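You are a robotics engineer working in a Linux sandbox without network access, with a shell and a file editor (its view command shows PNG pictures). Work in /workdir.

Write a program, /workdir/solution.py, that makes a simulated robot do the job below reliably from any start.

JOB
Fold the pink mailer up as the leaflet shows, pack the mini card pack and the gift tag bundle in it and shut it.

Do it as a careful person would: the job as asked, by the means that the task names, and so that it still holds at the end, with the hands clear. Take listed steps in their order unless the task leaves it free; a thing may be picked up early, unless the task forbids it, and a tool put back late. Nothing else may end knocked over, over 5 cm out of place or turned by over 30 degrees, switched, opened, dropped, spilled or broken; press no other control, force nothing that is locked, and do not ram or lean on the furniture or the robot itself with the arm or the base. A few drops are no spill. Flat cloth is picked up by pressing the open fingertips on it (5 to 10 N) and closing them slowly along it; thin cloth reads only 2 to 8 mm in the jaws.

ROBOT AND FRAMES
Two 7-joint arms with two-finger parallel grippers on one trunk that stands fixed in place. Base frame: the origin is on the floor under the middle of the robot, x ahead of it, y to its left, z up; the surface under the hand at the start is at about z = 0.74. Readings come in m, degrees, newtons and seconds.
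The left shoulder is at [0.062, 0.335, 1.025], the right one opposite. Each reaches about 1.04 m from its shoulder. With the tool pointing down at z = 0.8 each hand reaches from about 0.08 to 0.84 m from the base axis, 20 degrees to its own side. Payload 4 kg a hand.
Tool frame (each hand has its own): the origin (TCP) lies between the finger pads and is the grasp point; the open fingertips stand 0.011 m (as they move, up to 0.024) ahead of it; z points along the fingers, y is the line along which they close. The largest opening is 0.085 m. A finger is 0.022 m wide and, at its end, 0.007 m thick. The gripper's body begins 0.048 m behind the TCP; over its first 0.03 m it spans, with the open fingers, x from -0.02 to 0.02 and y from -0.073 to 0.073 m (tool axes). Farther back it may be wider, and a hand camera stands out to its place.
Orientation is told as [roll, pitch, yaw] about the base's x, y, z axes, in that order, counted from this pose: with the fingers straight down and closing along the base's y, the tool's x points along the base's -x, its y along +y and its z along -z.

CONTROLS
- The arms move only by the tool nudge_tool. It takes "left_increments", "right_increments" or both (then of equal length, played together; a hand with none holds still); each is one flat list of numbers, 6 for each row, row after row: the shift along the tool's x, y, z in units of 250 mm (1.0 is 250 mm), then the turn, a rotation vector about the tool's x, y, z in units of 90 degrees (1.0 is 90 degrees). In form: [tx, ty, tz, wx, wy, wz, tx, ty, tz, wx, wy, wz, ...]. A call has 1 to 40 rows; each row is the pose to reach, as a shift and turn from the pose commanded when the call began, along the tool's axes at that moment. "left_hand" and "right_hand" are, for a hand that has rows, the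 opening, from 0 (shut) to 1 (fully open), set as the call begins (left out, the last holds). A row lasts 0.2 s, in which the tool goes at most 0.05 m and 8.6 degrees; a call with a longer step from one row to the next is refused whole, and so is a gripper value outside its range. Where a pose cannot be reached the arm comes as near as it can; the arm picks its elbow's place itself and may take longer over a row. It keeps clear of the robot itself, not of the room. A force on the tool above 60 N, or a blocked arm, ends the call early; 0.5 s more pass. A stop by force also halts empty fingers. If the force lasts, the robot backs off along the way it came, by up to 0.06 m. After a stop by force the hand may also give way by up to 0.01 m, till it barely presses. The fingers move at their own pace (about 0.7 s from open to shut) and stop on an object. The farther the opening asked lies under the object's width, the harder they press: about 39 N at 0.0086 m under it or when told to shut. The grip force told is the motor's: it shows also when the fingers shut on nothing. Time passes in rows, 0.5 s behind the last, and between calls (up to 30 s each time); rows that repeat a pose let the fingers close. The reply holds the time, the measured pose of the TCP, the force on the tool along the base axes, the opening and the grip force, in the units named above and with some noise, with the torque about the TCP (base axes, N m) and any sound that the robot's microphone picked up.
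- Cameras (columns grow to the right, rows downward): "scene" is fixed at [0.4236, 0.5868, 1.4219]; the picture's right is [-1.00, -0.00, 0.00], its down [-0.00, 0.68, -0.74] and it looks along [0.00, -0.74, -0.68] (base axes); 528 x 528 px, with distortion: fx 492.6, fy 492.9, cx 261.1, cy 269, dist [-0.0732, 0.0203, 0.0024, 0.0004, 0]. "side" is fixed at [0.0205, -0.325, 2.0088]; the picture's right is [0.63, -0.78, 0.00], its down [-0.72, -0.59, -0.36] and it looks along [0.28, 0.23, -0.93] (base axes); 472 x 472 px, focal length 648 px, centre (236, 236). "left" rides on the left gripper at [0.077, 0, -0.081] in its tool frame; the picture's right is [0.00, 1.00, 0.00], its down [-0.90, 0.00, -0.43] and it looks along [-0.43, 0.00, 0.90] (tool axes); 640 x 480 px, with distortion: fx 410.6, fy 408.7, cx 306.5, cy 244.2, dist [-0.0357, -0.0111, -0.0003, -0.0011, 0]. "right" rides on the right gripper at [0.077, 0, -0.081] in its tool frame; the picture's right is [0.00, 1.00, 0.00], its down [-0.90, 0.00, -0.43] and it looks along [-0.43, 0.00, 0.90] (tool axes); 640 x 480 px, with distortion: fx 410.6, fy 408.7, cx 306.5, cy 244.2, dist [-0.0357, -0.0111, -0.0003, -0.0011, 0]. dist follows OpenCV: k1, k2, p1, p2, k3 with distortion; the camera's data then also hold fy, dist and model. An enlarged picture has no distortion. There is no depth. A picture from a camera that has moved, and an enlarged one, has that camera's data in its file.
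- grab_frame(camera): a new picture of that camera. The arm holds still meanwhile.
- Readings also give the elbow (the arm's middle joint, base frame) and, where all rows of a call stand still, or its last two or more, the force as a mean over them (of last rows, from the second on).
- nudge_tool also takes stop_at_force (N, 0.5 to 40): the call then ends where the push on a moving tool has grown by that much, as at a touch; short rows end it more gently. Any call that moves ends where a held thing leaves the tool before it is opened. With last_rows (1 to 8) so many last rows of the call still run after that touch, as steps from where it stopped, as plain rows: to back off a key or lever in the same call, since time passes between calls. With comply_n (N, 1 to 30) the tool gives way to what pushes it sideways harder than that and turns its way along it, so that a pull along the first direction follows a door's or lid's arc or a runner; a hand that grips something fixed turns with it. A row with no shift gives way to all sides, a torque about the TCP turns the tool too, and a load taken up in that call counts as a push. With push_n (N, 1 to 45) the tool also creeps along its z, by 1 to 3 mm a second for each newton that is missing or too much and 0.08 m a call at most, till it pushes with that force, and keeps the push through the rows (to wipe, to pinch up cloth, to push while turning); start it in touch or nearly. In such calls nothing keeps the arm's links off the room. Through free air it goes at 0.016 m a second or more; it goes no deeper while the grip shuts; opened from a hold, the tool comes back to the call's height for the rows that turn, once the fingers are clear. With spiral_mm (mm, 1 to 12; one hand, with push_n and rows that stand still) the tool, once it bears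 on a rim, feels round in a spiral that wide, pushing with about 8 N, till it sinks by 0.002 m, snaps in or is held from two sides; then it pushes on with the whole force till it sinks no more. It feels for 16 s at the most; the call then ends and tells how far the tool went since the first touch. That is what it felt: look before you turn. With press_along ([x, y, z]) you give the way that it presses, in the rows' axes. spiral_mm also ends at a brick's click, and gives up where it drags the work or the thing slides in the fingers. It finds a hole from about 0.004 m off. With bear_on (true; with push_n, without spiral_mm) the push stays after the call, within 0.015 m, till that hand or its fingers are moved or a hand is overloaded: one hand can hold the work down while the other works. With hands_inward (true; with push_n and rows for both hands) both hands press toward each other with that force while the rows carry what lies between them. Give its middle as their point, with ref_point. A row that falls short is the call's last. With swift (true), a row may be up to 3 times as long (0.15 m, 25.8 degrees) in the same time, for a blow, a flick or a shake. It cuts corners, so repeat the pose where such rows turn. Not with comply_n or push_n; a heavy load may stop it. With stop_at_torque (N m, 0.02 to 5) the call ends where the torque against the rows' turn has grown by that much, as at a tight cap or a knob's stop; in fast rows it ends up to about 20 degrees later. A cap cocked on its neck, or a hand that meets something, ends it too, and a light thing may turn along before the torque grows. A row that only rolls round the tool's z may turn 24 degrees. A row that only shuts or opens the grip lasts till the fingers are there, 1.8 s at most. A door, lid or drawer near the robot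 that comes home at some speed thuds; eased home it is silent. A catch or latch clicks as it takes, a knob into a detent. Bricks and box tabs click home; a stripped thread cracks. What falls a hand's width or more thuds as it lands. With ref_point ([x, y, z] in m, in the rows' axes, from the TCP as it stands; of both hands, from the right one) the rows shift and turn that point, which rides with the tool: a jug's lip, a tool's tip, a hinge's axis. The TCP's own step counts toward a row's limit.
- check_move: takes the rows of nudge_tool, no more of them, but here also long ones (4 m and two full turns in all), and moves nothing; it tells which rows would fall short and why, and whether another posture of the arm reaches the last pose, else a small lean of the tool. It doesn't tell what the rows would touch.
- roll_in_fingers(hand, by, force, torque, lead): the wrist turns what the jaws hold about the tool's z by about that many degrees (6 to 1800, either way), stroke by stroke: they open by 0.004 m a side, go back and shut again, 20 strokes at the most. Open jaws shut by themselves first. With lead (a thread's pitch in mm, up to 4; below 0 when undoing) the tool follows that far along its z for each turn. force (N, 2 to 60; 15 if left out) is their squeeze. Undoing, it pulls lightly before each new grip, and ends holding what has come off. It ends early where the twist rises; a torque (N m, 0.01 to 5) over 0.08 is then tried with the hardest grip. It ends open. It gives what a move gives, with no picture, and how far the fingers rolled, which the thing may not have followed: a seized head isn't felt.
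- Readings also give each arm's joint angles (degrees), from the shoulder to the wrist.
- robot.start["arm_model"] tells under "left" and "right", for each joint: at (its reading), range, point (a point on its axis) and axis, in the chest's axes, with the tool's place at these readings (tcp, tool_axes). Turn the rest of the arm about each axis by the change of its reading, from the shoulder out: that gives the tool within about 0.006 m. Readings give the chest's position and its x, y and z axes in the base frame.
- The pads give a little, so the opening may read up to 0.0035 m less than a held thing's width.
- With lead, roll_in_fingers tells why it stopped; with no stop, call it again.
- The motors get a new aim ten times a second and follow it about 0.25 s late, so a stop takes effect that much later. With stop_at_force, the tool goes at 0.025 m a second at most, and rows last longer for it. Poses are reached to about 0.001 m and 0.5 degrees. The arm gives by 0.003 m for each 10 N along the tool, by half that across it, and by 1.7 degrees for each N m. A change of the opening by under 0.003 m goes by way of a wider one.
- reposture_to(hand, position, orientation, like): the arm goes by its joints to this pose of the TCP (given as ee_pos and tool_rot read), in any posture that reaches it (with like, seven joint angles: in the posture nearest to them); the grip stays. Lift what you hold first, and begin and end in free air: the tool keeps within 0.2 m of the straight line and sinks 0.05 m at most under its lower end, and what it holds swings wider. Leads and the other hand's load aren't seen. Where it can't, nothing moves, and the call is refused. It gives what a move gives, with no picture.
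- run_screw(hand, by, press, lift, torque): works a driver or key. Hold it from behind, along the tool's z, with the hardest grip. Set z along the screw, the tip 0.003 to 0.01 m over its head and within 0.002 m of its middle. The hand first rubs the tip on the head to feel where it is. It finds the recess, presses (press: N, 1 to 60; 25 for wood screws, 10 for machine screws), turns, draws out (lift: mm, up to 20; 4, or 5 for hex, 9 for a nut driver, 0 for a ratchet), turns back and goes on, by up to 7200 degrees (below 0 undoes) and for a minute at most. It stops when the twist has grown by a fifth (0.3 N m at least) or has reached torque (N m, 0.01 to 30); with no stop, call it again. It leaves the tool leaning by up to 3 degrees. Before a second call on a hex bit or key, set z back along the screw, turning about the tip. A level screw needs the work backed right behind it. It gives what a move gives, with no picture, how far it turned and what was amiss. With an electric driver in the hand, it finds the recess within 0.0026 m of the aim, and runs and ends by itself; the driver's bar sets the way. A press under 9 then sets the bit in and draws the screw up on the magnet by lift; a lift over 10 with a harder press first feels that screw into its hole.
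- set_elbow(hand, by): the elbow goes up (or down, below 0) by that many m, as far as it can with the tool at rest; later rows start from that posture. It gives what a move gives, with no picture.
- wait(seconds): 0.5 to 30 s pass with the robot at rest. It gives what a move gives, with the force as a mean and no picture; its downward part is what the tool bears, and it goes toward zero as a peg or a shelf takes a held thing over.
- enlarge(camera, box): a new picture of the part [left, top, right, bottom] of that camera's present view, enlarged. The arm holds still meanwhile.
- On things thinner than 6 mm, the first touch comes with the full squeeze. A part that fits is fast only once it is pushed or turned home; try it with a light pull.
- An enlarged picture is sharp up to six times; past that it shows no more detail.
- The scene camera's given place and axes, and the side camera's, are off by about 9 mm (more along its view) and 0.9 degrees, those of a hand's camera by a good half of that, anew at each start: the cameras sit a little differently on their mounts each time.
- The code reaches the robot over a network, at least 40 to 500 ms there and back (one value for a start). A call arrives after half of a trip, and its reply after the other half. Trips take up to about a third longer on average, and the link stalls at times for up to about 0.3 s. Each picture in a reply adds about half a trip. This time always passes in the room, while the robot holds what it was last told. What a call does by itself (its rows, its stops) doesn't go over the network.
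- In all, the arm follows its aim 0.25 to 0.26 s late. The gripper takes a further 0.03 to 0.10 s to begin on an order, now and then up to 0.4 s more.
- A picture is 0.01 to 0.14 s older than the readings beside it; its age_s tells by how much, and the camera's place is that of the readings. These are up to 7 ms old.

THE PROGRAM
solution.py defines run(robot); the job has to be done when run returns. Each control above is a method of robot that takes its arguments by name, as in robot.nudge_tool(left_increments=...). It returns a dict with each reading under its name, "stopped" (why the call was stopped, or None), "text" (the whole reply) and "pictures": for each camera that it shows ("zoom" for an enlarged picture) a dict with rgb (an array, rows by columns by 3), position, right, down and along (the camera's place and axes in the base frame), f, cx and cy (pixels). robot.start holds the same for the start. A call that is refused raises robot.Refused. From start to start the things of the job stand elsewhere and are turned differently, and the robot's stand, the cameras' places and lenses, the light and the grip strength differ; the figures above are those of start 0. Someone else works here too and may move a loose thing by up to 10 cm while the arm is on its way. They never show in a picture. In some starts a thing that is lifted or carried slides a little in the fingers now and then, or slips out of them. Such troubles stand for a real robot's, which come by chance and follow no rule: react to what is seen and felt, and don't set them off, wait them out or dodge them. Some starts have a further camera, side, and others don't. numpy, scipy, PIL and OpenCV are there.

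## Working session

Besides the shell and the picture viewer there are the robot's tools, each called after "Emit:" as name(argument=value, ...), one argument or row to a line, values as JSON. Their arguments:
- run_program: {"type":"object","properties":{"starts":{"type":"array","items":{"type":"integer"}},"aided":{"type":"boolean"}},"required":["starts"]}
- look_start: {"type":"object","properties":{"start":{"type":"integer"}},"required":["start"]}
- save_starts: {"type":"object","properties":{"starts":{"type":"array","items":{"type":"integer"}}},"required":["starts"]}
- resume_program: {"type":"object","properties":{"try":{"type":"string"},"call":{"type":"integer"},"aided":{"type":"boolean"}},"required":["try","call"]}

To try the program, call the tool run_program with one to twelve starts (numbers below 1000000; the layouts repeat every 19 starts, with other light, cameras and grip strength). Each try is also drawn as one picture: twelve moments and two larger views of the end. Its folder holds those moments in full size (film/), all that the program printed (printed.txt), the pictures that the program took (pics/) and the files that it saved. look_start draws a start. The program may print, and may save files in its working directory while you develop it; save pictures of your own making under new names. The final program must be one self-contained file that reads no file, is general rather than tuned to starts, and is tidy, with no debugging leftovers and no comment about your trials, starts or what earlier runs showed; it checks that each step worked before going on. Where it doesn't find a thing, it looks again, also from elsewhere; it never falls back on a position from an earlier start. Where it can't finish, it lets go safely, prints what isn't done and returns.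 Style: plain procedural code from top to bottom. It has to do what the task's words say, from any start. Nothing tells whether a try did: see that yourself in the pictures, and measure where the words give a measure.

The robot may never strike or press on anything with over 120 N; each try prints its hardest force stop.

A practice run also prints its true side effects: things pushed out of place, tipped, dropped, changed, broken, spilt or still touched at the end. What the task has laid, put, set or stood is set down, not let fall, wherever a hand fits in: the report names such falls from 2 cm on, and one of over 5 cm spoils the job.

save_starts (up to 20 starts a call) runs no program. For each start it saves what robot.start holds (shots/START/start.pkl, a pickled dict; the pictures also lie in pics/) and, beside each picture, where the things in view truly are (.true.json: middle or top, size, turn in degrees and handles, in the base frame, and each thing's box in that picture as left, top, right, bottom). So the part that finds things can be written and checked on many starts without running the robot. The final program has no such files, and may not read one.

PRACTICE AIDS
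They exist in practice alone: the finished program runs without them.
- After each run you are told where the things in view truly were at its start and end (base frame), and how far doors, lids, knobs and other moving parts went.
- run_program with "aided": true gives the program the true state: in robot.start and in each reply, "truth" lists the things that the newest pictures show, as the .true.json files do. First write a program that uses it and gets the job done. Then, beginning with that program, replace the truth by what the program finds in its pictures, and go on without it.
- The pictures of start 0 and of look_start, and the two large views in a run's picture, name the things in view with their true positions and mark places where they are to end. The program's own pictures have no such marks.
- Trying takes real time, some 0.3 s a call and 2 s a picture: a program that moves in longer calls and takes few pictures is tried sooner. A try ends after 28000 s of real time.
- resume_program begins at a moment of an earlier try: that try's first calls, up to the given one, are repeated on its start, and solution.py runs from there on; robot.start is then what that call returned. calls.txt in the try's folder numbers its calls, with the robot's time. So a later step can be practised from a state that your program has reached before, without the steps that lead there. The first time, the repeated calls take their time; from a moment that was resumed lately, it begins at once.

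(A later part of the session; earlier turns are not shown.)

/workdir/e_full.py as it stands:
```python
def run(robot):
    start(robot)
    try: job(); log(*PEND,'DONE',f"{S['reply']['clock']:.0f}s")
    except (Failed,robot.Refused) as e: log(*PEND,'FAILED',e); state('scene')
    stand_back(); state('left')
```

```bash
cd /workdir; ls; wc -l [a-d]_*.py dev.py e_full.py; cat a_motion.py
```

```text
a_motion.py
b_vision.py
c_find.py
c_ops.py
chk.py
d_job.py
dev.py
dry.py
e.py
e_full.py
geo.py
lg
mk
off.py
old
pics
runs
shots
solution.py
start0
t10.py
t11.py
t12.py
t13.py
t14.py
t15.py
t16.py
t17.py
t18.py
t19.py
t2.py
t20.py
t21.py
t3.py
t5.py
t6.py
t7.py
t8.py
t9.py
tr.py
v
zs
  204 a_motion.py
  294 b_vision.py
  250 c_find.py
  286 c_ops.py
  264 d_job.py
  116 dev.py
    5 e_full.py
 1419 total
import re

import cv2
import numpy as np
from scipy.ndimage import map_coordinates
from scipy.optimize import least_squares
from scipy.spatial.transform import Rotation

HANDS = ("left", "right")
SIDE = {"left": -1, "right": 1}
OTHER = {"left": "right", "right": "left"}
U, V, W = np.eye(3)
CARD = 2.8
GIVE = 0.5
S = {}


class Failed(Exception):
    """A step that could not be done."""


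def attempts(trouble, count=3):
    """Counts the tries at a step and gives up after the last."""
    yield from range(count)
    raise Failed(trouble)


# ---------------------------------------------------------------- motion

def turn(axis, degrees):
    return Rotation.from_rotvec(np.asarray(axis, float) * np.radians(degrees)).as_matrix()


def sin(degrees):
    return np.sin(np.radians(degrees))


def cos(degrees):
    return np.cos(np.radians(degrees))


def wrap(degrees, period=360):
    return (degrees + period / 2) % period - period / 2


def tip_ahead(gap):
    """How far the fingertips stand ahead of the TCP."""
    return np.sqrt(57.5 ** 2 - (gap / 2 - 5.7) ** 2) - 33.2


def axes_of(pose):
    """Tool axes of a pose, on the hand's own side."""
    twist, out, back = pose[3:]
    upright = np.array([[0, -1, 0], [-1, 0, 0], [0, 0, -1.0]])
    return turn([-back, out, 0], 1) @ turn(W, -twist) @ upright


def at(point, twist, out=0, back=0, x=0, y=0):
    """The pose that puts the fingertips' point (x, y) at the given place."""
    pose = np.array([*point, twist, out, back], float)
    pose[:3] -= axes_of(pose) @ [x, y, 0]
    return pose


def shifted(pose, *shift):
    return pose + np.r_[shift, np.zeros(6 - len(shift))]


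def frame_axes(hand):
    return turn(W, S["frame"][3]) @ np.diag([SIDE[hand], 1, 1])


def to_tool(hand, pose):
    """TCP and tool axes in the base frame."""
    axes = frame_axes(hand) @ axes_of(pose) @ np.diag([1, SIDE[hand], 1])
    tip = S["frame"][:3] + frame_axes(hand) @ pose[:3]
    return tip - axes[:, 2] * tip_ahead(S["gap"][hand]), axes


def to_pose(hand, tcp, axes):
    tip = frame_axes(hand).T @ (tcp + axes[:, 2] * tip_ahead(S["gap"][hand]) - S["frame"][:3])
    axes = frame_axes(hand).T @ axes
    wrist = -axes[:, 2]
    lean = wrist[:2] * np.degrees(np.arccos(min(wrist[2], 1))) / max(np.hypot(*wrist[:2]), 1e-9)
    camera = turn([lean[1], -lean[0], 0], 1) @ axes[:, 0]
    twist = (np.degrees(np.arctan2(-camera[0], -camera[1])) + 50) % 360 - 50
    return np.r_[tip, twist, lean]


def measured(hand):
    reply = S["reply"]
    axes = Rotation.from_euler("xyz", reply[hand + "_tool_rot"], degrees=True).as_matrix() @ np.diag([-1, 1, -1])
    return np.array(reply[hand + "_ee_pos"]) * 1000, axes


def where(hand):
    return to_pose(hand, *measured(hand))


def aim(hand):
    return to_pose(hand, *S["aim"][hand])


def force(hand):
    return frame_axes(hand).T @ np.array(S["reply"][hand + "_ft_force"])


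def width(hand):
    return S["reply"][hand + "_gripper_width"] * 1000


def call(name, **arguments):
    reply = getattr(S["robot"], name)(**arguments)
    if "left_ee_pos" in reply:
        S["reply"] = reply
    S["clicks"] += "".join(re.findall("heard:.*", reply["text"])).count("click")
    return reply


def move(paths, gaps=None, step=45, rest=0, press=None, **options):
    """Lead the hands through their lists of poses together; tell whether they got to the end."""
    paths = dict(paths)
    for hand in paths:
        if hand in S["loaded"] and np.linalg.norm(force(hand)) < 2.2:
            S["aim"][hand] = measured(hand)
            S["loaded"].discard(hand)
    for hand, gap in (gaps or {}).items():
        paths.setdefault(hand, [aim(hand)])
        S["gap"][hand] = gap
        options[hand + "_hand"] = gap / 85
    rows = {hand: [S["aim"][hand]] for hand in paths}
    for i in range(max(len(path) for path in paths.values())):
        legs = {hand: (to_pose(hand, *rows[hand][-1]), np.asarray(path[min(i, len(path) - 1)], float))
                for hand, path in paths.items()}
        count = 1
        for hand, (a, b) in legs.items():
            tools = [to_tool(hand, a + (b - a) * t) for t in np.linspace(0, 1, 9)]
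            for (p, first), (q, second) in zip(tools, tools[1:]):
                angle = np.degrees(Rotation.from_matrix(first.T @ second).magnitude())
                count = max(count, int(8 * max(np.linalg.norm(q - p) / step, angle / 8.2)) + 1)
        for hand, (a, b) in legs.items():
            rows[hand] += [to_tool(hand, a + (b - a) * (j + 1) / count) for j in range(count)]
    rows = {hand: row[1:] + row[-1:] * rest for hand, row in rows.items()}
    for first in range(0, len(rows[hand]), 40):
        arguments = dict(options)
        for hand in rows:
            origin, axes = S["aim"][hand]
            part = rows[hand][first:first + 40]
            arguments[hand + "_increments"] = [
                float(value) for p, turned in part
                for value in np.r_[axes.T @ (p - origin) / 250,
                                   Rotation.from_matrix(axes.T @ turned).as_rotvec() / (np.pi / 2)]]
            if press is not None:
                arguments["press_along"] = [float(value) for value in axes.T @ frame_axes(hand) @ press]
            S["aim"][hand] = part[-1]
        reply = call("nudge_tool", **arguments)
        short = bool(reply["stopped"]) or "out of reach" in reply["text"]
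        if short or "push_n" in options:
            for hand in rows:
                tcp, axes = measured(hand)
                S["aim"][hand] = tcp - GIVE * np.array(reply[hand + "_ft_force"]), axes
                S["loaded"].add(hand)
        slipped = re.search(r"row (\d+).*left the tool", reply["text"])
        if slipped and not S["carrying"]:
            left = {hand: [to_pose(hand, *row) for row in rows[hand][first + int(slipped[1]) - 1:]] for hand in rows}
            return move(left, step=step, press=press, **options)
        if short:
            return False
    return True


def use_frame(frame):
    S["frame"] = np.array(frame, float)


def table_frame():
    use_frame([0, 0, S["box"][2], -90])


def over(hand, point, height, twist=0, out=0, back=0):
    """The pose above a point of the table, in the table's frame."""
    return np.array([-point[1] * SIDE[hand], point[0], height, twist, out, back], float)


def reposture(hand, pose, like):
    """Go to a pose by the joints, so that the arm is in a known posture."""
    tcp, axes = to_tool(hand, pose)
    angles = Rotation.from_matrix(axes @ np.diag([-1, 1, -1])).as_euler("xyz", degrees=True)
    try:
        call("reposture_to", hand=hand, position=(tcp / 1000).tolist(), orientation=angles.tolist(), like=like)
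    except S["robot"].Refused:
        return False
    S["aim"][hand] = measured(hand)
    S["loaded"].add(hand)
    return True


def begin(robot):
    S.clear()
    S.update(robot=robot, reply=robot.start, loaded=set(), carrying=None, clicks=0, folds={}, box=np.array([470, 80, 740, 0.0]),
             mount={hand: np.zeros(6) for hand in HANDS}, items={}, packing=False, locked=[])
    table_frame()
    S["gap"] = {hand: max(0, width(hand)) for hand in HANDS}
    S["aim"] = {hand: measured(hand) for hand in HANDS}
```

```bash
cd /workdir; cat c_find.py
```

```text
# ---------------------------------------------------------------- finding things

WORK_X = 467
READY = [-22, 16, -42, 92, 12, 76, 156]
LOOKOUT = np.array([175, 35, 185, 12, 22, 14.0])
AT_LID = np.array([200, 35, 220, 12, 42, 14.0])
ASIDE = np.array([260, 0, 240, 20, 0, 0.0])
SIDELONG = np.array([195, 5, 115, 0, 62, 0.0])


def get_ready(hands=HANDS):
    """Bring hands high above the table, each to its own side and in the posture that the job starts from."""
    table_frame()
    low = [hand for hand in hands if aim(hand)[2] < 230]
    if low:
        move({hand: [np.r_[aim(hand)[:2], 290, aim(hand)[3:]]] for hand in low})
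    waiting = list(hands)
    for hand in list(hands) * 2:
        if hand in waiting and reposture(hand, np.array([230, 430, 290, 0, 0, 0.0]), READY):
            waiting.remove(hand)
    if waiting:
        raise Failed("the arms could not take their starting posture")


def survey():
    """Find the mailer, the items and the leaflet; where one is missed, look from elsewhere."""
    views, S["foot"] = [], None
    for spots in ([(230, 430, 290, 0, 0, 20), (150, 500, 290, 0, 0, 0)],
                  [(400, 450, 290, 40, 0, 20), (400, 560, 290, 40, 0, 0)],
                  [(130, 380, 290, 0, 0, 25), (130, 620, 290, 0, 0, 0)]):
        for spot in spots:
            move({hand: [spot] for hand in HANDS}, gaps={hand: 85 for hand in HANDS}, rest=1)
            views += [look(hand) for hand in HANDS]
        box, _, edges = fit_box(views[-4:], search_box(views[-4:], S["box"], {}, 240, 177), {})
        if edges < 80:
            continue
        S["box"], S["foot"] = box, leaflet_foot(views, box)
        for name, item in ITEMS.items():
            found = [place for place in (find_item(view, item, box[2]) for view in views) if place is not None]
            if found:
                S["items"][name] = max(found, key=lambda place: place[4])
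        if S["foot"] and len(S["items"]) == len(ITEMS):
            return
    raise Failed("the mailer, the leaflet or an item was not found")


def locate(hands, *unsure, pose=LOOKOUT):
    """Look at the mailer with these hands and bring its place and its folds up to date."""
    use_frame(S["box"])
    for lift in (0, 60, 120):
        move({hand: [shifted(pose, 0, 0, lift)] for hand in hands}, gaps={hand: 85 for hand in hands}, rest=1)
        views = [look(hand) for hand in hands]
        box, folds = S["box"], S["folds"]
        for reach in (12, 12, 128, 12):
            box, folds, edges = fit_folded(views, search_box(views, box, folds, reach, reach // 12 * 6), folds, unsure)
            if edges > 60 and mismatch(views, box, folds) < 0.12:
                S["box"], S["folds"] = box, folds
                use_frame(box)
                return views
    raise Failed("the mailer was lost from sight")


def feel_height(hand, point):
    """The height at which the shut fingers touch something, coming down on a point."""
    move({hand: [(point[0], point[1], point[2] + 40, 0, 0, 0), (point[0], point[1], point[2] + 14, 0, 0, 0)]}, gaps={hand: 0})
    move({hand: [shifted(aim(hand), 0, 0, -30)]}, step=2, stop_at_force=3)
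    height = where(hand)[2]
    let_up(hand, 40)
    return height


def calibrate():
    """Find the table's height by touch, and the cameras' mounts from views all round the flat mailer."""
    use_frame(S["box"])
    S["box"][2] += feel_height("right", (120, 0, CARD)) - CARD
    for attempt in range(3):
        use_frame(S["box"])
        views = []
        for hand in HANDS:
            move({hand: [(210, 50, 240, 20, 0, 5)], OTHER[hand]: [(270, 20, 240, 20, 0, 0)]}, gaps={hand: 85}, rest=1)
            views.append(look(hand))
            for pose in (LOOKOUT, (-30, 10, 220, 0, 0, 10), (0, 150, 170, 90, 0, 0), (70, 30, 220, 180, 0, 0)):
                move({hand: [pose]}, rest=1)
                views.append(look(hand))
            move({hand: [(270, 20, 240, 20, 0, 0)]})
        S["box"] = fit_box(views, search_box(views, S["box"], {}, 112, 30), {}, mounts=HANDS, spans=(30, 20, 10, 5, 3, 3))[0]
        if max(mismatch([view], S["box"], {}) for view in views) < 0.05:
            use_frame(S["box"])
            return
        S["mount"] = {hand: np.zeros(6) for hand in HANDS}
    raise Failed("the views of the mailer did not agree")


# ---------------------------------------------------------------- the items

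def hand_for(name):
    return "left" if S["items"][name][1] > 0 else "right"


def grip_twist(hand, yaw):
    """The twist at which the jaws close across an item."""
    return (-SIDE[hand] * yaw - 25) % 180 + 25


def pick(name):
    """Grip an item from above and lift it just clear; returns the hand."""
    item = ITEMS[name]
    for attempt in range(6):
        table_frame()
        hand, place = hand_for(name), S["items"][name]
        above = over(hand, place, 125, grip_twist(hand, place[3]))
        move({hand: [np.r_[aim(hand)[:2], max(aim(hand)[2], 125), aim(hand)[3:]], above]}, gaps={hand: 85}, rest=1)
        seen = find_item(look(hand), item, S["box"][2])
        if seen is None or seen[4] < 0.7:
            seek(name)
            continue
        S["items"][name] = seen
        twist = above[3] + wrap(grip_twist(hand, seen[3]) - above[3], 180)
        if np.linalg.norm(seen[:2] - place[:2]) > 25 or abs(twist - above[3]) > 15:
            continue
        grip = at(over(hand, seen, 8)[:3], twist, x=-10)
        move({hand: [shifted(grip, 0, 0, 22)]}, gaps={hand: item["width"] + 26})
        if move({hand: [grip]}, step=6, stop_at_force=8):
            move({}, gaps={hand: item["width"] - 8}, rest=2)
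            S["carrying"] = hand
            if move({hand: [shifted(grip, 0, 0, 12)]}, step=10) and holds(hand, name):
                return hand
        let_go(hand, name)
    raise Failed("the %s could not be picked up" % name)


def holds(hand, name):
    return abs(width(hand) - ITEMS[name]["width"] + 1) < 4


def let_go(hand, name, margin=20, way=(0, 0, 60)):
    S["carrying"] = None
    move({}, gaps={hand: ITEMS[name]["width"] + margin}, rest=1)
    move({hand: [shifted(aim(hand), *way)]}, step=25)


def seek(name):
    """Look for an item round where it was last seen, then over the whole table."""
    last = S["items"][name]
    for point in (last, last[:2] - [70, 0], (420, 330), (420, -330), (420, 100), (420, -100), (560, 280), (560, -280)):
        table_frame()
        hand = "left" if point[1] > 0 else "right"
        move({hand: [np.r_[aim(hand)[:2], 260, aim(hand)[3:]], over(hand, point, 260, 30, 0, 12)]}, gaps={hand: 85}, rest=1)
        seen = find_item(look(hand), ITEMS[name], S["box"][2])
        if seen is not None:
            S["items"][name] = seen
            return
        move({hand: [over(hand, (420, -300 * SIDE[hand]), 260, 30)]})
    raise Failed("the %s was not found" % name)


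def clear_the_middle():
    """Set the items far enough aside for the mailer to be turned and folded."""
    for name in ITEMS:
        for attempt in range(4):
            place = S["items"][name]
            if abs(place[1]) > 345:
                break
            hand = pick(name)
            goal = np.array([min(S["items"][name][0], S["foot"] - 150), -385 * SIDE[hand]])
            here = aim(hand)
            there = over(hand, goal, here[2], here[3])
            if move({hand: [there]}, step=30) and holds(hand, name):
                move({hand: [shifted(there, 0, 0, -20)]}, step=5, stop_at_force=4)
                S["items"][name][:2] = goal
                let_go(hand, name)
            else:
                let_go(hand, name)
                seek(name)
        else:
            raise Failed("the %s could not be set aside" % name)


# ---------------------------------------------------------------- moving the mailer

def on_card(points):
    """Whether all these points of the table lie well inside the flat mailer."""
    mask = np.zeros((600, 600), np.uint8)
    for panel in panels(np.zeros(4), {}).values():
        cv2.fillConvexPoly(mask, np.int32(corners(panel)[:, :2] + 300), 1)
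    mask = cv2.erode(cv2.morphologyEx(mask, cv2.MORPH_CLOSE, np.ones((7, 7))), np.ones((25, 25)))
    return sample(mask, (points - S["box"][:2]) @ turn(W, S["box"][3])[:2, :2] + 300).min() > 0


def drag(pivot, shift, angle, radii):
    """Press both hands on the mailer and draw it along; it follows them only in part."""
    box = S["box"]
    centre = box[:2] + turn(W, box[3])[:2, :2] @ pivot
    times = np.linspace(0, 1, 9)

    def spots(radius, phase, lead, share):
        return np.array([[centre + (t * share - lead) * shift
                          + turn(W, phase + angle * (t * share - 0.5))[:2, :2] @ [0, -SIDE[hand] * radius]
                          for t in times] for hand in HANDS])

    plans = [(radius, phase, lead) for radius in radii for phase in (0, 10, -10, 20, -20) for lead in (0.25, 0)]
    plan = next((plan for plan in plans if on_card(spots(*plan, 0.5).reshape(-1, 2))), (radii[-1], 0, 0.25))
    paths = dict(zip(HANDS, spots(*plan, 1)))
    table_frame()
    move({hand: [over(hand, paths[hand][0], height, 20) for height in (aim(hand)[2] - 20, 9)] for hand in HANDS},
         gaps={hand: 0 for hand in HANDS})
    move({hand: [aim(hand)] for hand in HANDS}, rest=6, push_n=10)
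    move({hand: [over(hand, point, aim(hand)[2], 20) for point in paths[hand][1:]] for hand in HANDS}, step=12, push_n=10)
    move({hand: [shifted(where(hand), 0, 0, 40)] for hand in HANDS}, step=20)
    S["box"] = np.array([0, 0, box[2], box[3] + angle / 2])
    S["box"][:2] = centre + shift * 0.66 - turn(W, S["box"][3])[:2, :2] @ pivot


def square_up(slack=1):
    """Turn and slide the flat mailer till its lid points away from the robot, short of the leaflet."""
    pivot = np.array([0, 60.0])
    outline = np.vstack([corners(panel)[:, :2] for panel in panels(np.zeros(4), {}).values()]) - pivot
    for stroke in attempts("the mailer could not be turned to face the robot", 16):
        box = S["box"]
        centre = box[:2] + turn(W, box[3])[:2, :2] @ pivot
        error = wrap(-90 - box[3])
        angle = np.clip(error, -40, 40)
        ahead = np.array([outline @ turn(W, box[3] + t * angle)[0, :2] for t in (0.33, 0.67, 1)])
        shift = np.array([min(528, S["foot"] - 20 - ahead.max()), 0]) - centre
        if np.max(np.abs([*shift, error]) / [10, 20, 3]) < slack:
            return stroke
        if np.linalg.norm(shift) > 55:
            angle = 0
        drag(pivot, shift / max(0.66, np.linalg.norm(shift) / 150), angle * 2, range(170, 60, -10))
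        centre = S["box"][:2] + turn(W, S["box"][3])[:2, :2] @ pivot
        move({hand: [over(hand, centre - [0, 130 * SIDE[hand]], 250, 20, 0, 12)] for hand in HANDS},
             gaps={hand: 85 for hand in HANDS}, rest=1)
        views = [look(hand) for hand in HANDS]
        S["box"] = fit_box(views, search_box(views, S["box"], S["folds"], 128, 42), S["folds"])[0]


def within_reach():
    return np.all(np.abs([S["box"][0] - WORK_X, S["box"][1], wrap(S["box"][3] + 90)]) < [18, 25, 6])


def bring_within_reach():
    """With the lid up, draw the mailer by its side panels to where the arms can work all round it."""
    for stroke in attempts("the mailer could not be drawn into place", 8):
        if within_reach():
            return
        shift, error = [WORK_X, 0] - S["box"][:2], wrap(-90 - S["box"][3])
        drag(np.zeros(2), shift / max(0.66, np.linalg.norm(shift) / 100, abs(shift[1]) / 50), np.clip(2 * error, -16, 16), [187])
        locate(HANDS, "back")
```

```bash
cd /workdir; cat c_ops.py
```

```text
# ---------------------------------------------------------------- folding

def hold_down(hand, pose, newtons):
    """Press the card on the table with the shut fingers, from just above."""
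    move({hand: [shifted(pose, 0, 0, 3)]}, step=20)
    move({hand: [aim(hand)]}, rest=7, press=-W, push_n=newtons, comply_n=2)


def let_up(hand, height=25):
    move({hand: [shifted(where(hand), 0, 0, height)]}, step=15)


def pry(hand, edge, inward, twist, touch, radius, newtons, angles):
    """Bend a flat panel up: press a fingertip's side against its edge and lift it by friction."""
    lean = 6 * inward[:2]
    start = at(edge - 0.7 * W, twist, *lean, *touch)
    move({hand: [shifted(start, *(5 * W - 5 * inward))]}, step=25)
    move({hand: [shifted(start, *(-5 * inward)), shifted(start, *(inward * newtons / 2.4))]}, step=3)
    move({hand: [aim(hand)]}, rest=1, press=inward, push_n=newtons)
    for last in angles:
        first = np.degrees(np.arcsin((where(hand)[2] - start[2] - 0.2 * max(0, force(hand)[2])) / radius))
        here = aim(hand)
        arc = [radius * (inward * (cos(first) - cos(a)) + W * (sin(a) - sin(first)))
               for a in np.linspace(first, last, 3)[1:]]
        middle = (first + last) / 2
        move({hand: [shifted(here, *point) for point in arc]}, step=8,
             press=inward * cos(middle) - W * sin(middle), push_n=newtons)


def crease(hand, direction, newtons):
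    """Keep a fold pressed long enough for the card to take it."""
    move({hand: [aim(hand)]}, rest=9, press=direction, push_n=newtons)
    call("wait", seconds=8)


def behind(u, radius, angle, twist, out, back):
    """Fingertips on the outer face of the back wall or lid, with the wall at this angle."""
    return at((u, 54 + radius * cos(angle) + 1.4 * sin(angle), 1.4 + radius * sin(angle) - 1.4 * cos(angle)),
              twist, out, back, x=-11)


def before(u, radius, angle, back):
    """Fingertips on the outer face of the front wall, with the wall at this angle."""
    return at((u, -54 - radius * cos(angle) - 1.4 * sin(angle), 1.4 + radius * sin(angle) - 1.4 * cos(angle)),
              0, 0, back, x=-11)


def start_front_wall():
    on_base = at((-25, 35, 6.3), 0, 24, 10)
    move({"left": [shifted(on_base, 0, 0, 30)], "right": [at((28, -120, 25), 0, 0, 6, x=-11)]},
         gaps={"left": 0, "right": 0})
    hold_down("left", on_base, 34)
    pry("right", np.array([28, -113, 0.0]), V, 0, (-11, 0), 59, 12, (10, 21, 33))
    move({"right": [shifted(aim("right"), 0, -24, -6)]}, step=10)
    let_up("left", 35)
    S["folds"]["front"] = 14


def raise_back_wall():
    on_wall, on_base = at((10, -96, 6.3), 0, 15), at((45, -22, 6.3), 0, 25)
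    move({"right": [at((200, 40, 100), 135), at((160, 178, 50), 270, 40, x=-11)],
          "left": [shifted(on_wall, 60, 0, 80), shifted(on_wall, 0, 0, 30)]}, gaps={"left": 0, "right": 0})
    move({"left": [shifted(on_wall, 0, 0, 14)]})
    move({"left": [shifted(on_wall, 0, 0, -5)]}, step=5)
    move({"right": [at((140, 178, 19), 270, 45, x=-11), at((116, 178, 20), 270, 45, x=-11)]}, step=15)
    move({"right": [at((98, 172, 52), 270, 58, x=-11)]}, step=15)
    move({"right": [at((70, 162, 75), 258, 70, 8, x=-11)]}, step=15)
    move({"left": [shifted(on_wall, 0, 0, 28), shifted(on_base, 0, 0, 28)]}, step=20)
    hold_down("left", on_base, 25)
    path = [behind(70, 125, 50, 228, 72, 24), behind(68, 120, 70, 200, 60, 24), behind(65, 115, 90, 180, 50, 15)]
    for pose in path:
        move({"right": [pose]}, step=20)
    move({"right": [behind(68, 120, 70, 190, 55, 18), behind(72, 125, 47, 200, 68, 25)]}, step=20)
    let_up("left")
    move({"left": [shifted(on_base, 110, -10, 70)]})
    S["folds"].update(back=47, lid=0)


def overfold_back_wall():
    on_side = at((180, -10, 6.3), 0, 20)
    move({"left": [shifted(on_side, 0, 0, 25)]}, gaps={"left": 0})
    hold_down("left", on_side, 34)
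    if aim("right")[3] < 150:
        move({"right": [at((240, 20, 160), 90, 15), at((200, 150, 100), 180, 45, 10), behind(65, 110, 55, 180, 55, 20)]},
             gaps={"right": 0})
    move({"right": [behind(68, 120, 70, 190, 55, 18), behind(65, 110, 92, 180, 48, 15),
                    behind(60, 75, 115, 180, 35, 5), behind(50, 54, 128, 180, 25, 0), behind(50, 52, 139, 180, 25, 0)]}, step=20)
    crease("right", -sin(18) * V - cos(18) * W, 21)
    move({"right": [behind(50, 54, 132, 180, 25, 0), behind(55, 60, 115, 180, 30, 8), behind(62, 90, 95, 180, 42, 14), behind(65, 110, 72, 180, 50, 18)]}, step=20)
    let_up("left")
    move({"right": [at((200, 110, 110), 180, 40, 10), at((240, 20, 160), 90, 15)]})
    S["folds"].update({"back": 87, "left back ear": -16, "right back ear": -16})


def raise_front_wall():
    on_base = at((60, 22, 8.5), 0, 52, -4)
    move({"left": [shifted(on_base, 110, -25, 60), shifted(on_base, 60, -15, 25), shifted(on_base, 0, 0, 12)],
          "right": [at((120, -110, 80), 0), at((35, -125, 25), 0, 0, -20, x=-11)]}, gaps={"left": 0, "right": 0})
    hold_down("left", on_base, 25)
    move({"right": [at((35, -123, 8.3), 0, 0, -20, x=-11), at((35, -108, 8.3), 0, 0, -20, x=-11)]}, step=8)
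    move({"right": [before(35, 52, a, -20) for a in (20, 35, 50, 65, 80, 95, 110, 125, 138)]}, step=15)
    crease("right", sin(18) * V - cos(18) * W, 20)
    move({"right": [before(35, 52, a, -20) for a in (135, 120, 100, 80, 60)]}, step=20)
    move({"right": [at((80, -110, 70), 0, 0, -14), at((160, -60, 130), 5, 10)]})
    S["folds"].update({"front": 88, "left front ear": -25, "right front ear": -25})


def on_ear(end, angle, out, back, height=15):
    """Fingertips on the outer face of the front (end -1) or back (end 1) ear, with the ear at this angle."""
    reach = 1.4 + 11 * abs(cos(angle)) + 5 * abs(sin(angle))
    return np.array([85 + 32 * cos(angle) + reach * sin(angle), end * (57 - 32 * sin(angle) + reach * cos(angle)),
                     height, 0, out, back])


def fold_ears(hand):
    front = [on_ear(-1, *row) for row in ((-45, 0, -14), (0, 0, -14), (30, 10, -11), (60, 25, -5), (90, 35, 0),
                                          (125, 38, 2), (150, 40, 4), (172, 40, 5))]
    back = [on_ear(1, *row, 19) for row in ((-45, 58, 18), (0, 58, 18), (30, 58, 10), (60, 58, 0), (90, 58, -8),
                                            (125, 58, -14), (155, 57, -19), (180, 57, -20))]
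    move({hand: [shifted(front[0], 45, 0, 90), shifted(front[0], 0, -10, 50), front[0]]}, gaps={hand: 0})
    move({hand: front[1:]}, step=20)
    move({hand: [front[6], front[5], front[4], shifted(front[4], 35, 10, 5), shifted(back[3], 55, 0, 10),
                 shifted(back[0], 55, 0, 10), back[0]]}, step=35)
    move({hand: back[1:]}, step=20)
    move({hand: [back[6], back[5], back[4], shifted(back[4], 45, -10, 10), (180, 0, 80, 0, 35, 0)]}, step=30)
    S["folds"].update({hand + " front ear": 88, hand + " back ear": 88})


def grip_front_wall(hand):
    grip = np.array([40, -55.8, 36, 90, 25, -3.0])
    move({hand: [np.array([140, -30, 105, 30, 25, -5]), shifted(grip, 25, 0, 55)]}, gaps={hand: 44})
    move({hand: [grip]}, step=25)
    move({}, gaps={hand: 0}, rest=2)


def leave_front_wall(hand):
    move({}, gaps={hand: 30})
    move({hand: [shifted(aim(hand), 25, 0, 55), np.array([170, -40, 105, 30, 20, -5])]})


def straighten_back_wall():
    move({"left": [(185, 30, 90, 0, 50, 10), (170, 108, 105, 0, 52, 24), (105, 108, 110, 0, 52, 24)]}, gaps={"left": 0})
    move({"left": [np.array([105, 58, 110, 0, 52, 24])]}, step=15)
    move({"left": [np.array([110, 85, 110, 0, 52, 24]), np.array([180, 80, 105, 0, 45, 15]), np.array([215, 30, 120, 5, 20, 5])]})
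    S["folds"]["back"] = 87


def raise_side(hand):
    move({hand: [at((225, 0, 60), 0, 0, y=7), at((222, 0, 25), 0, -6, y=7)]}, gaps={hand: 0})
    pry(hand, np.array([211.3, 0, 0.0]), -U, 0, (0, 7), 61, 8, (12, 28, 44, 58))
    move({hand: [shifted(aim(hand), 20, 0, -8), at((228, 0, 45), 0, 5, y=7)]}, step=15)
    S["folds"][hand + " inner"] = 21


def under_side(angle, radius, out, gap):
    """The back of the inner finger under the side panels, which are raised to this angle."""
    return at((88.3 + radius * cos(angle) + 3 * sin(angle), 0, 1.4 + radius * sin(angle)), 0, out, -angle / 11, y=gap / 2 + 7)


def roll_side(hand):
    """Raise the side wall over the ears and roll its inner panel down into the box."""
    move({hand: [at((228, 0, 90), 0, 20, y=7), at((226, 0, 30), 0, 25, y=7)]}, gaps={hand: 0})
    move({hand: [at((222, 0, 11), 0, 30, y=7), at((200, 0, 12), 0, 35, y=7), under_side(15, 90, 35, 0), under_side(30, 90, 35, 0),
                 under_side(45, 90, 35, 0), under_side(60, 86, 30, 0)]}, step=20)
    move({hand: [under_side(62, 86, 28, 44)]}, gaps={hand: 44})
    spiral = [at((u, 0, w), 0, out, -8, y=22) for u, w, out in
              ((87, 83, 18), (76, 81, 18), (67, 76, 18), (60, 66, 18), (56, 55, 15), (55, 42, 10), (58, 29, 5), (63, 20, 0))]
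    move({hand: [under_side(75, 84, 22, 44)] + spiral}, step=10)


def latch_side(hand):
    """Squeeze the double wall and press it down till both its tabs click into the floor."""
    astride, top = np.array([85, 0, 20, 0, 0, -8.0]), np.array([84, 0, 70, 0, 0, -8.0])
    S["clicks"] = 0
    for squeeze in range(3):
        if squeeze:
            move({hand: [shifted(top, -6, 0, 3)]}, gaps={hand: 50})
            move({hand: [shifted(astride, -6), astride]}, step=15)
        move({}, gaps={hand: 0}, rest=1)
        move({}, gaps={hand: 26})
        move({hand: [shifted(top, 0, 0, 3)]}, step=25)
        move({hand: [top]}, gaps={hand: 0})
        for newtons in (24, 40):
            if S["clicks"] < 2:
                move({hand: [aim(hand)]}, rest=12, press=-W, push_n=newtons, comply_n=2)
        let_up(hand, 20)
        if S["clicks"] >= 2:
            break
    move({hand: [(190, -20, 120, 0, 25, 0)]})
    S["folds"].update({hand + part: 90 for part in (" outer", " top", " inner")})
    S["locked"] += [hand + " front ear", hand + " back ear", hand + " top"]
    return S["clicks"] >= 2


def lid_plane(height):
    """How far back the upright lid stands at this height."""
    back, lid = S["folds"]["back"], S["folds"]["lid"]
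    return 54 + 59 * cos(back) + (height - 60) * cos(back + lid)


def grip_lid(hand):
    grip = np.array([59, lid_plane(96), 96, 90, 85, 0.0])
    move({hand: [np.array([190, 0, 120, 45, 40, 0]), shifted(grip, 90, 0, 8)]}, gaps={hand: 60})
    move({hand: [grip]}, step=30)
    move({}, gaps={hand: 0}, rest=2)


def leave_lid(hand):
    move({}, gaps={hand: 40})
    move({hand: [shifted(aim(hand), 100, 0, 10), (190, 0, 120, 45, 40, 0)]})


def on_tuck(plane, angle, x):
    """Fingertips on the outer face of the tuck flap of the upright lid, with the flap at this angle."""
    return at((0, plane - 37 * sin(angle) + 1.4 * cos(angle), 164.9 + 37 * cos(angle) + 1.4 * sin(angle)), 0, x=x)


def fold_tuck(hand):
    """Crease the tuck flap, but only so far that it still springs out a little."""
    path = [on_tuck(aim(OTHER[hand])[1], angle, x) for angle, x in ((0, 11), (30, 11), (60, 11), (90, 0), (108, -11))]
    move({hand: [np.array([120, -10, 200, 0, 0, 0]), shifted(path[0], 50, -30, 40), shifted(path[0], 0, 18, 35),
                 shifted(path[0], 0, 18)]}, gaps={hand: 0})
    move({hand: path}, step=15)
    move({hand: [path[-2], shifted(path[-3], 0, 5, 20)]}, step=20)
    move({hand: [(170, 0, 215, 0, 20, 0)]})
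    S["folds"]["tuck"] = 53


def on_wing(angle, out, back):
    """Fingertips on the outer face of a wing of the upright lid, with the wing at this angle."""
    reach = 1.4 + 11 * abs(cos(angle)) + 2 * abs(sin(angle))
    return np.array([77 + 34 * cos(angle) + reach * sin(angle), lid_plane(120) - 34 * sin(angle) + reach * cos(angle),
                     120, 0, out, back])


def fold_wing(hand):
    path = [on_wing(*row) for row in ((-30, 72, 10), (0, 72, 10), (30, 72, 5), (60, 72, 0), (90, 72, -5), (125, 72, -12),
                                      (150, 72, -18), (170, 72, -18))]
    move({hand: [np.array([175, 0, 150, 0, 50, 0]), shifted(path[0], 60, 10), path[0]]}, gaps={hand: 0})
    move({hand: path[1:]}, step=15)
    call("wait", seconds=3)
    move({hand: [path[6], path[5], path[4], shifted(path[4], 50, -10), (190, 10, 160, 5, 45, 5)]}, step=25)
    S["folds"][hand + " wing"] = 92


def hold_side_wall(hand):
    top = at((84, 0, 61.8), 90, 78, 0, x=-11)
    move({hand: [(190, 0, 120, 45, 40, 0), shifted(top, 60, 0, 25), shifted(top, 0, 0, 12)]}, gaps={hand: 0})
    hold_down(hand, top, 36)


def leave_side_wall(hand):
    let_up(hand, 15)
    move({hand: [shifted(aim(hand), 70, 0, 15), (190, 0, 130, 45, 40, 0)]})


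def astride(lid, tuck, back):
    """The near finger of the open hand on the tuck flap; the far one is then behind the lid."""
    both = lid + tuck
    return at((-10, 54 - 104.5 * sin(lid) - 36 * sin(both) + 1.4 * cos(both),
               60.4 + 104.5 * cos(lid) + 36 * cos(both) + 1.4 * sin(both)), 90, 0, back, y=-30)


def close_lid(hand):
    path = [astride(*row) for row in ((0, 52, 24), (0, 85, 24), (10, 100, 24), (20, 105, 26), (30, 106, 25), (45, 108, 10),
                                      (60, 108, -5), (66, 108, -11))]
    move({hand: [np.array([150, -10, 200, 30, 30, 0]), shifted(path[0], 50, -10, 25, 0, 0, -12), shifted(path[0], 0, 0, 10)]}, gaps={hand: 59})
    move({hand: path}, step=12)
    move({hand: [at((-10, -47, 66.5), 90, 0, -4, y=-30)]}, step=5)
    move({hand: [at((-10, -10, 70.5), 90, 0, -4, y=33), at((-10, -30, 68), 90, 0, -4, y=33)]}, gaps={hand: 66}, step=10)
    S["folds"].update(lid=90, tuck=90)
    S["locked"] += ["tuck", "left wing", "right wing"]


def press_lid(hand):
    """Push the lid home; tell whether it sank below the rim of the box."""
    if aim(hand)[2] > 90:
        move({hand: [(100, -30, 150, 60, 15, 0), at((-10, -36, 95), 90, 0, -4, y=33)]}, gaps={hand: 66})
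    move({hand: [at((-10, -36, 63), 90, 0, -4, y=33)]}, step=10)
    move({hand: [aim(hand)]}, rest=8, press=-W, push_n=10)
    depth = where(hand)[2]
    let_up(hand, 70)
    move({hand: [(190, 0, 160, 20, 30, 0)]})
    return depth < 57
```

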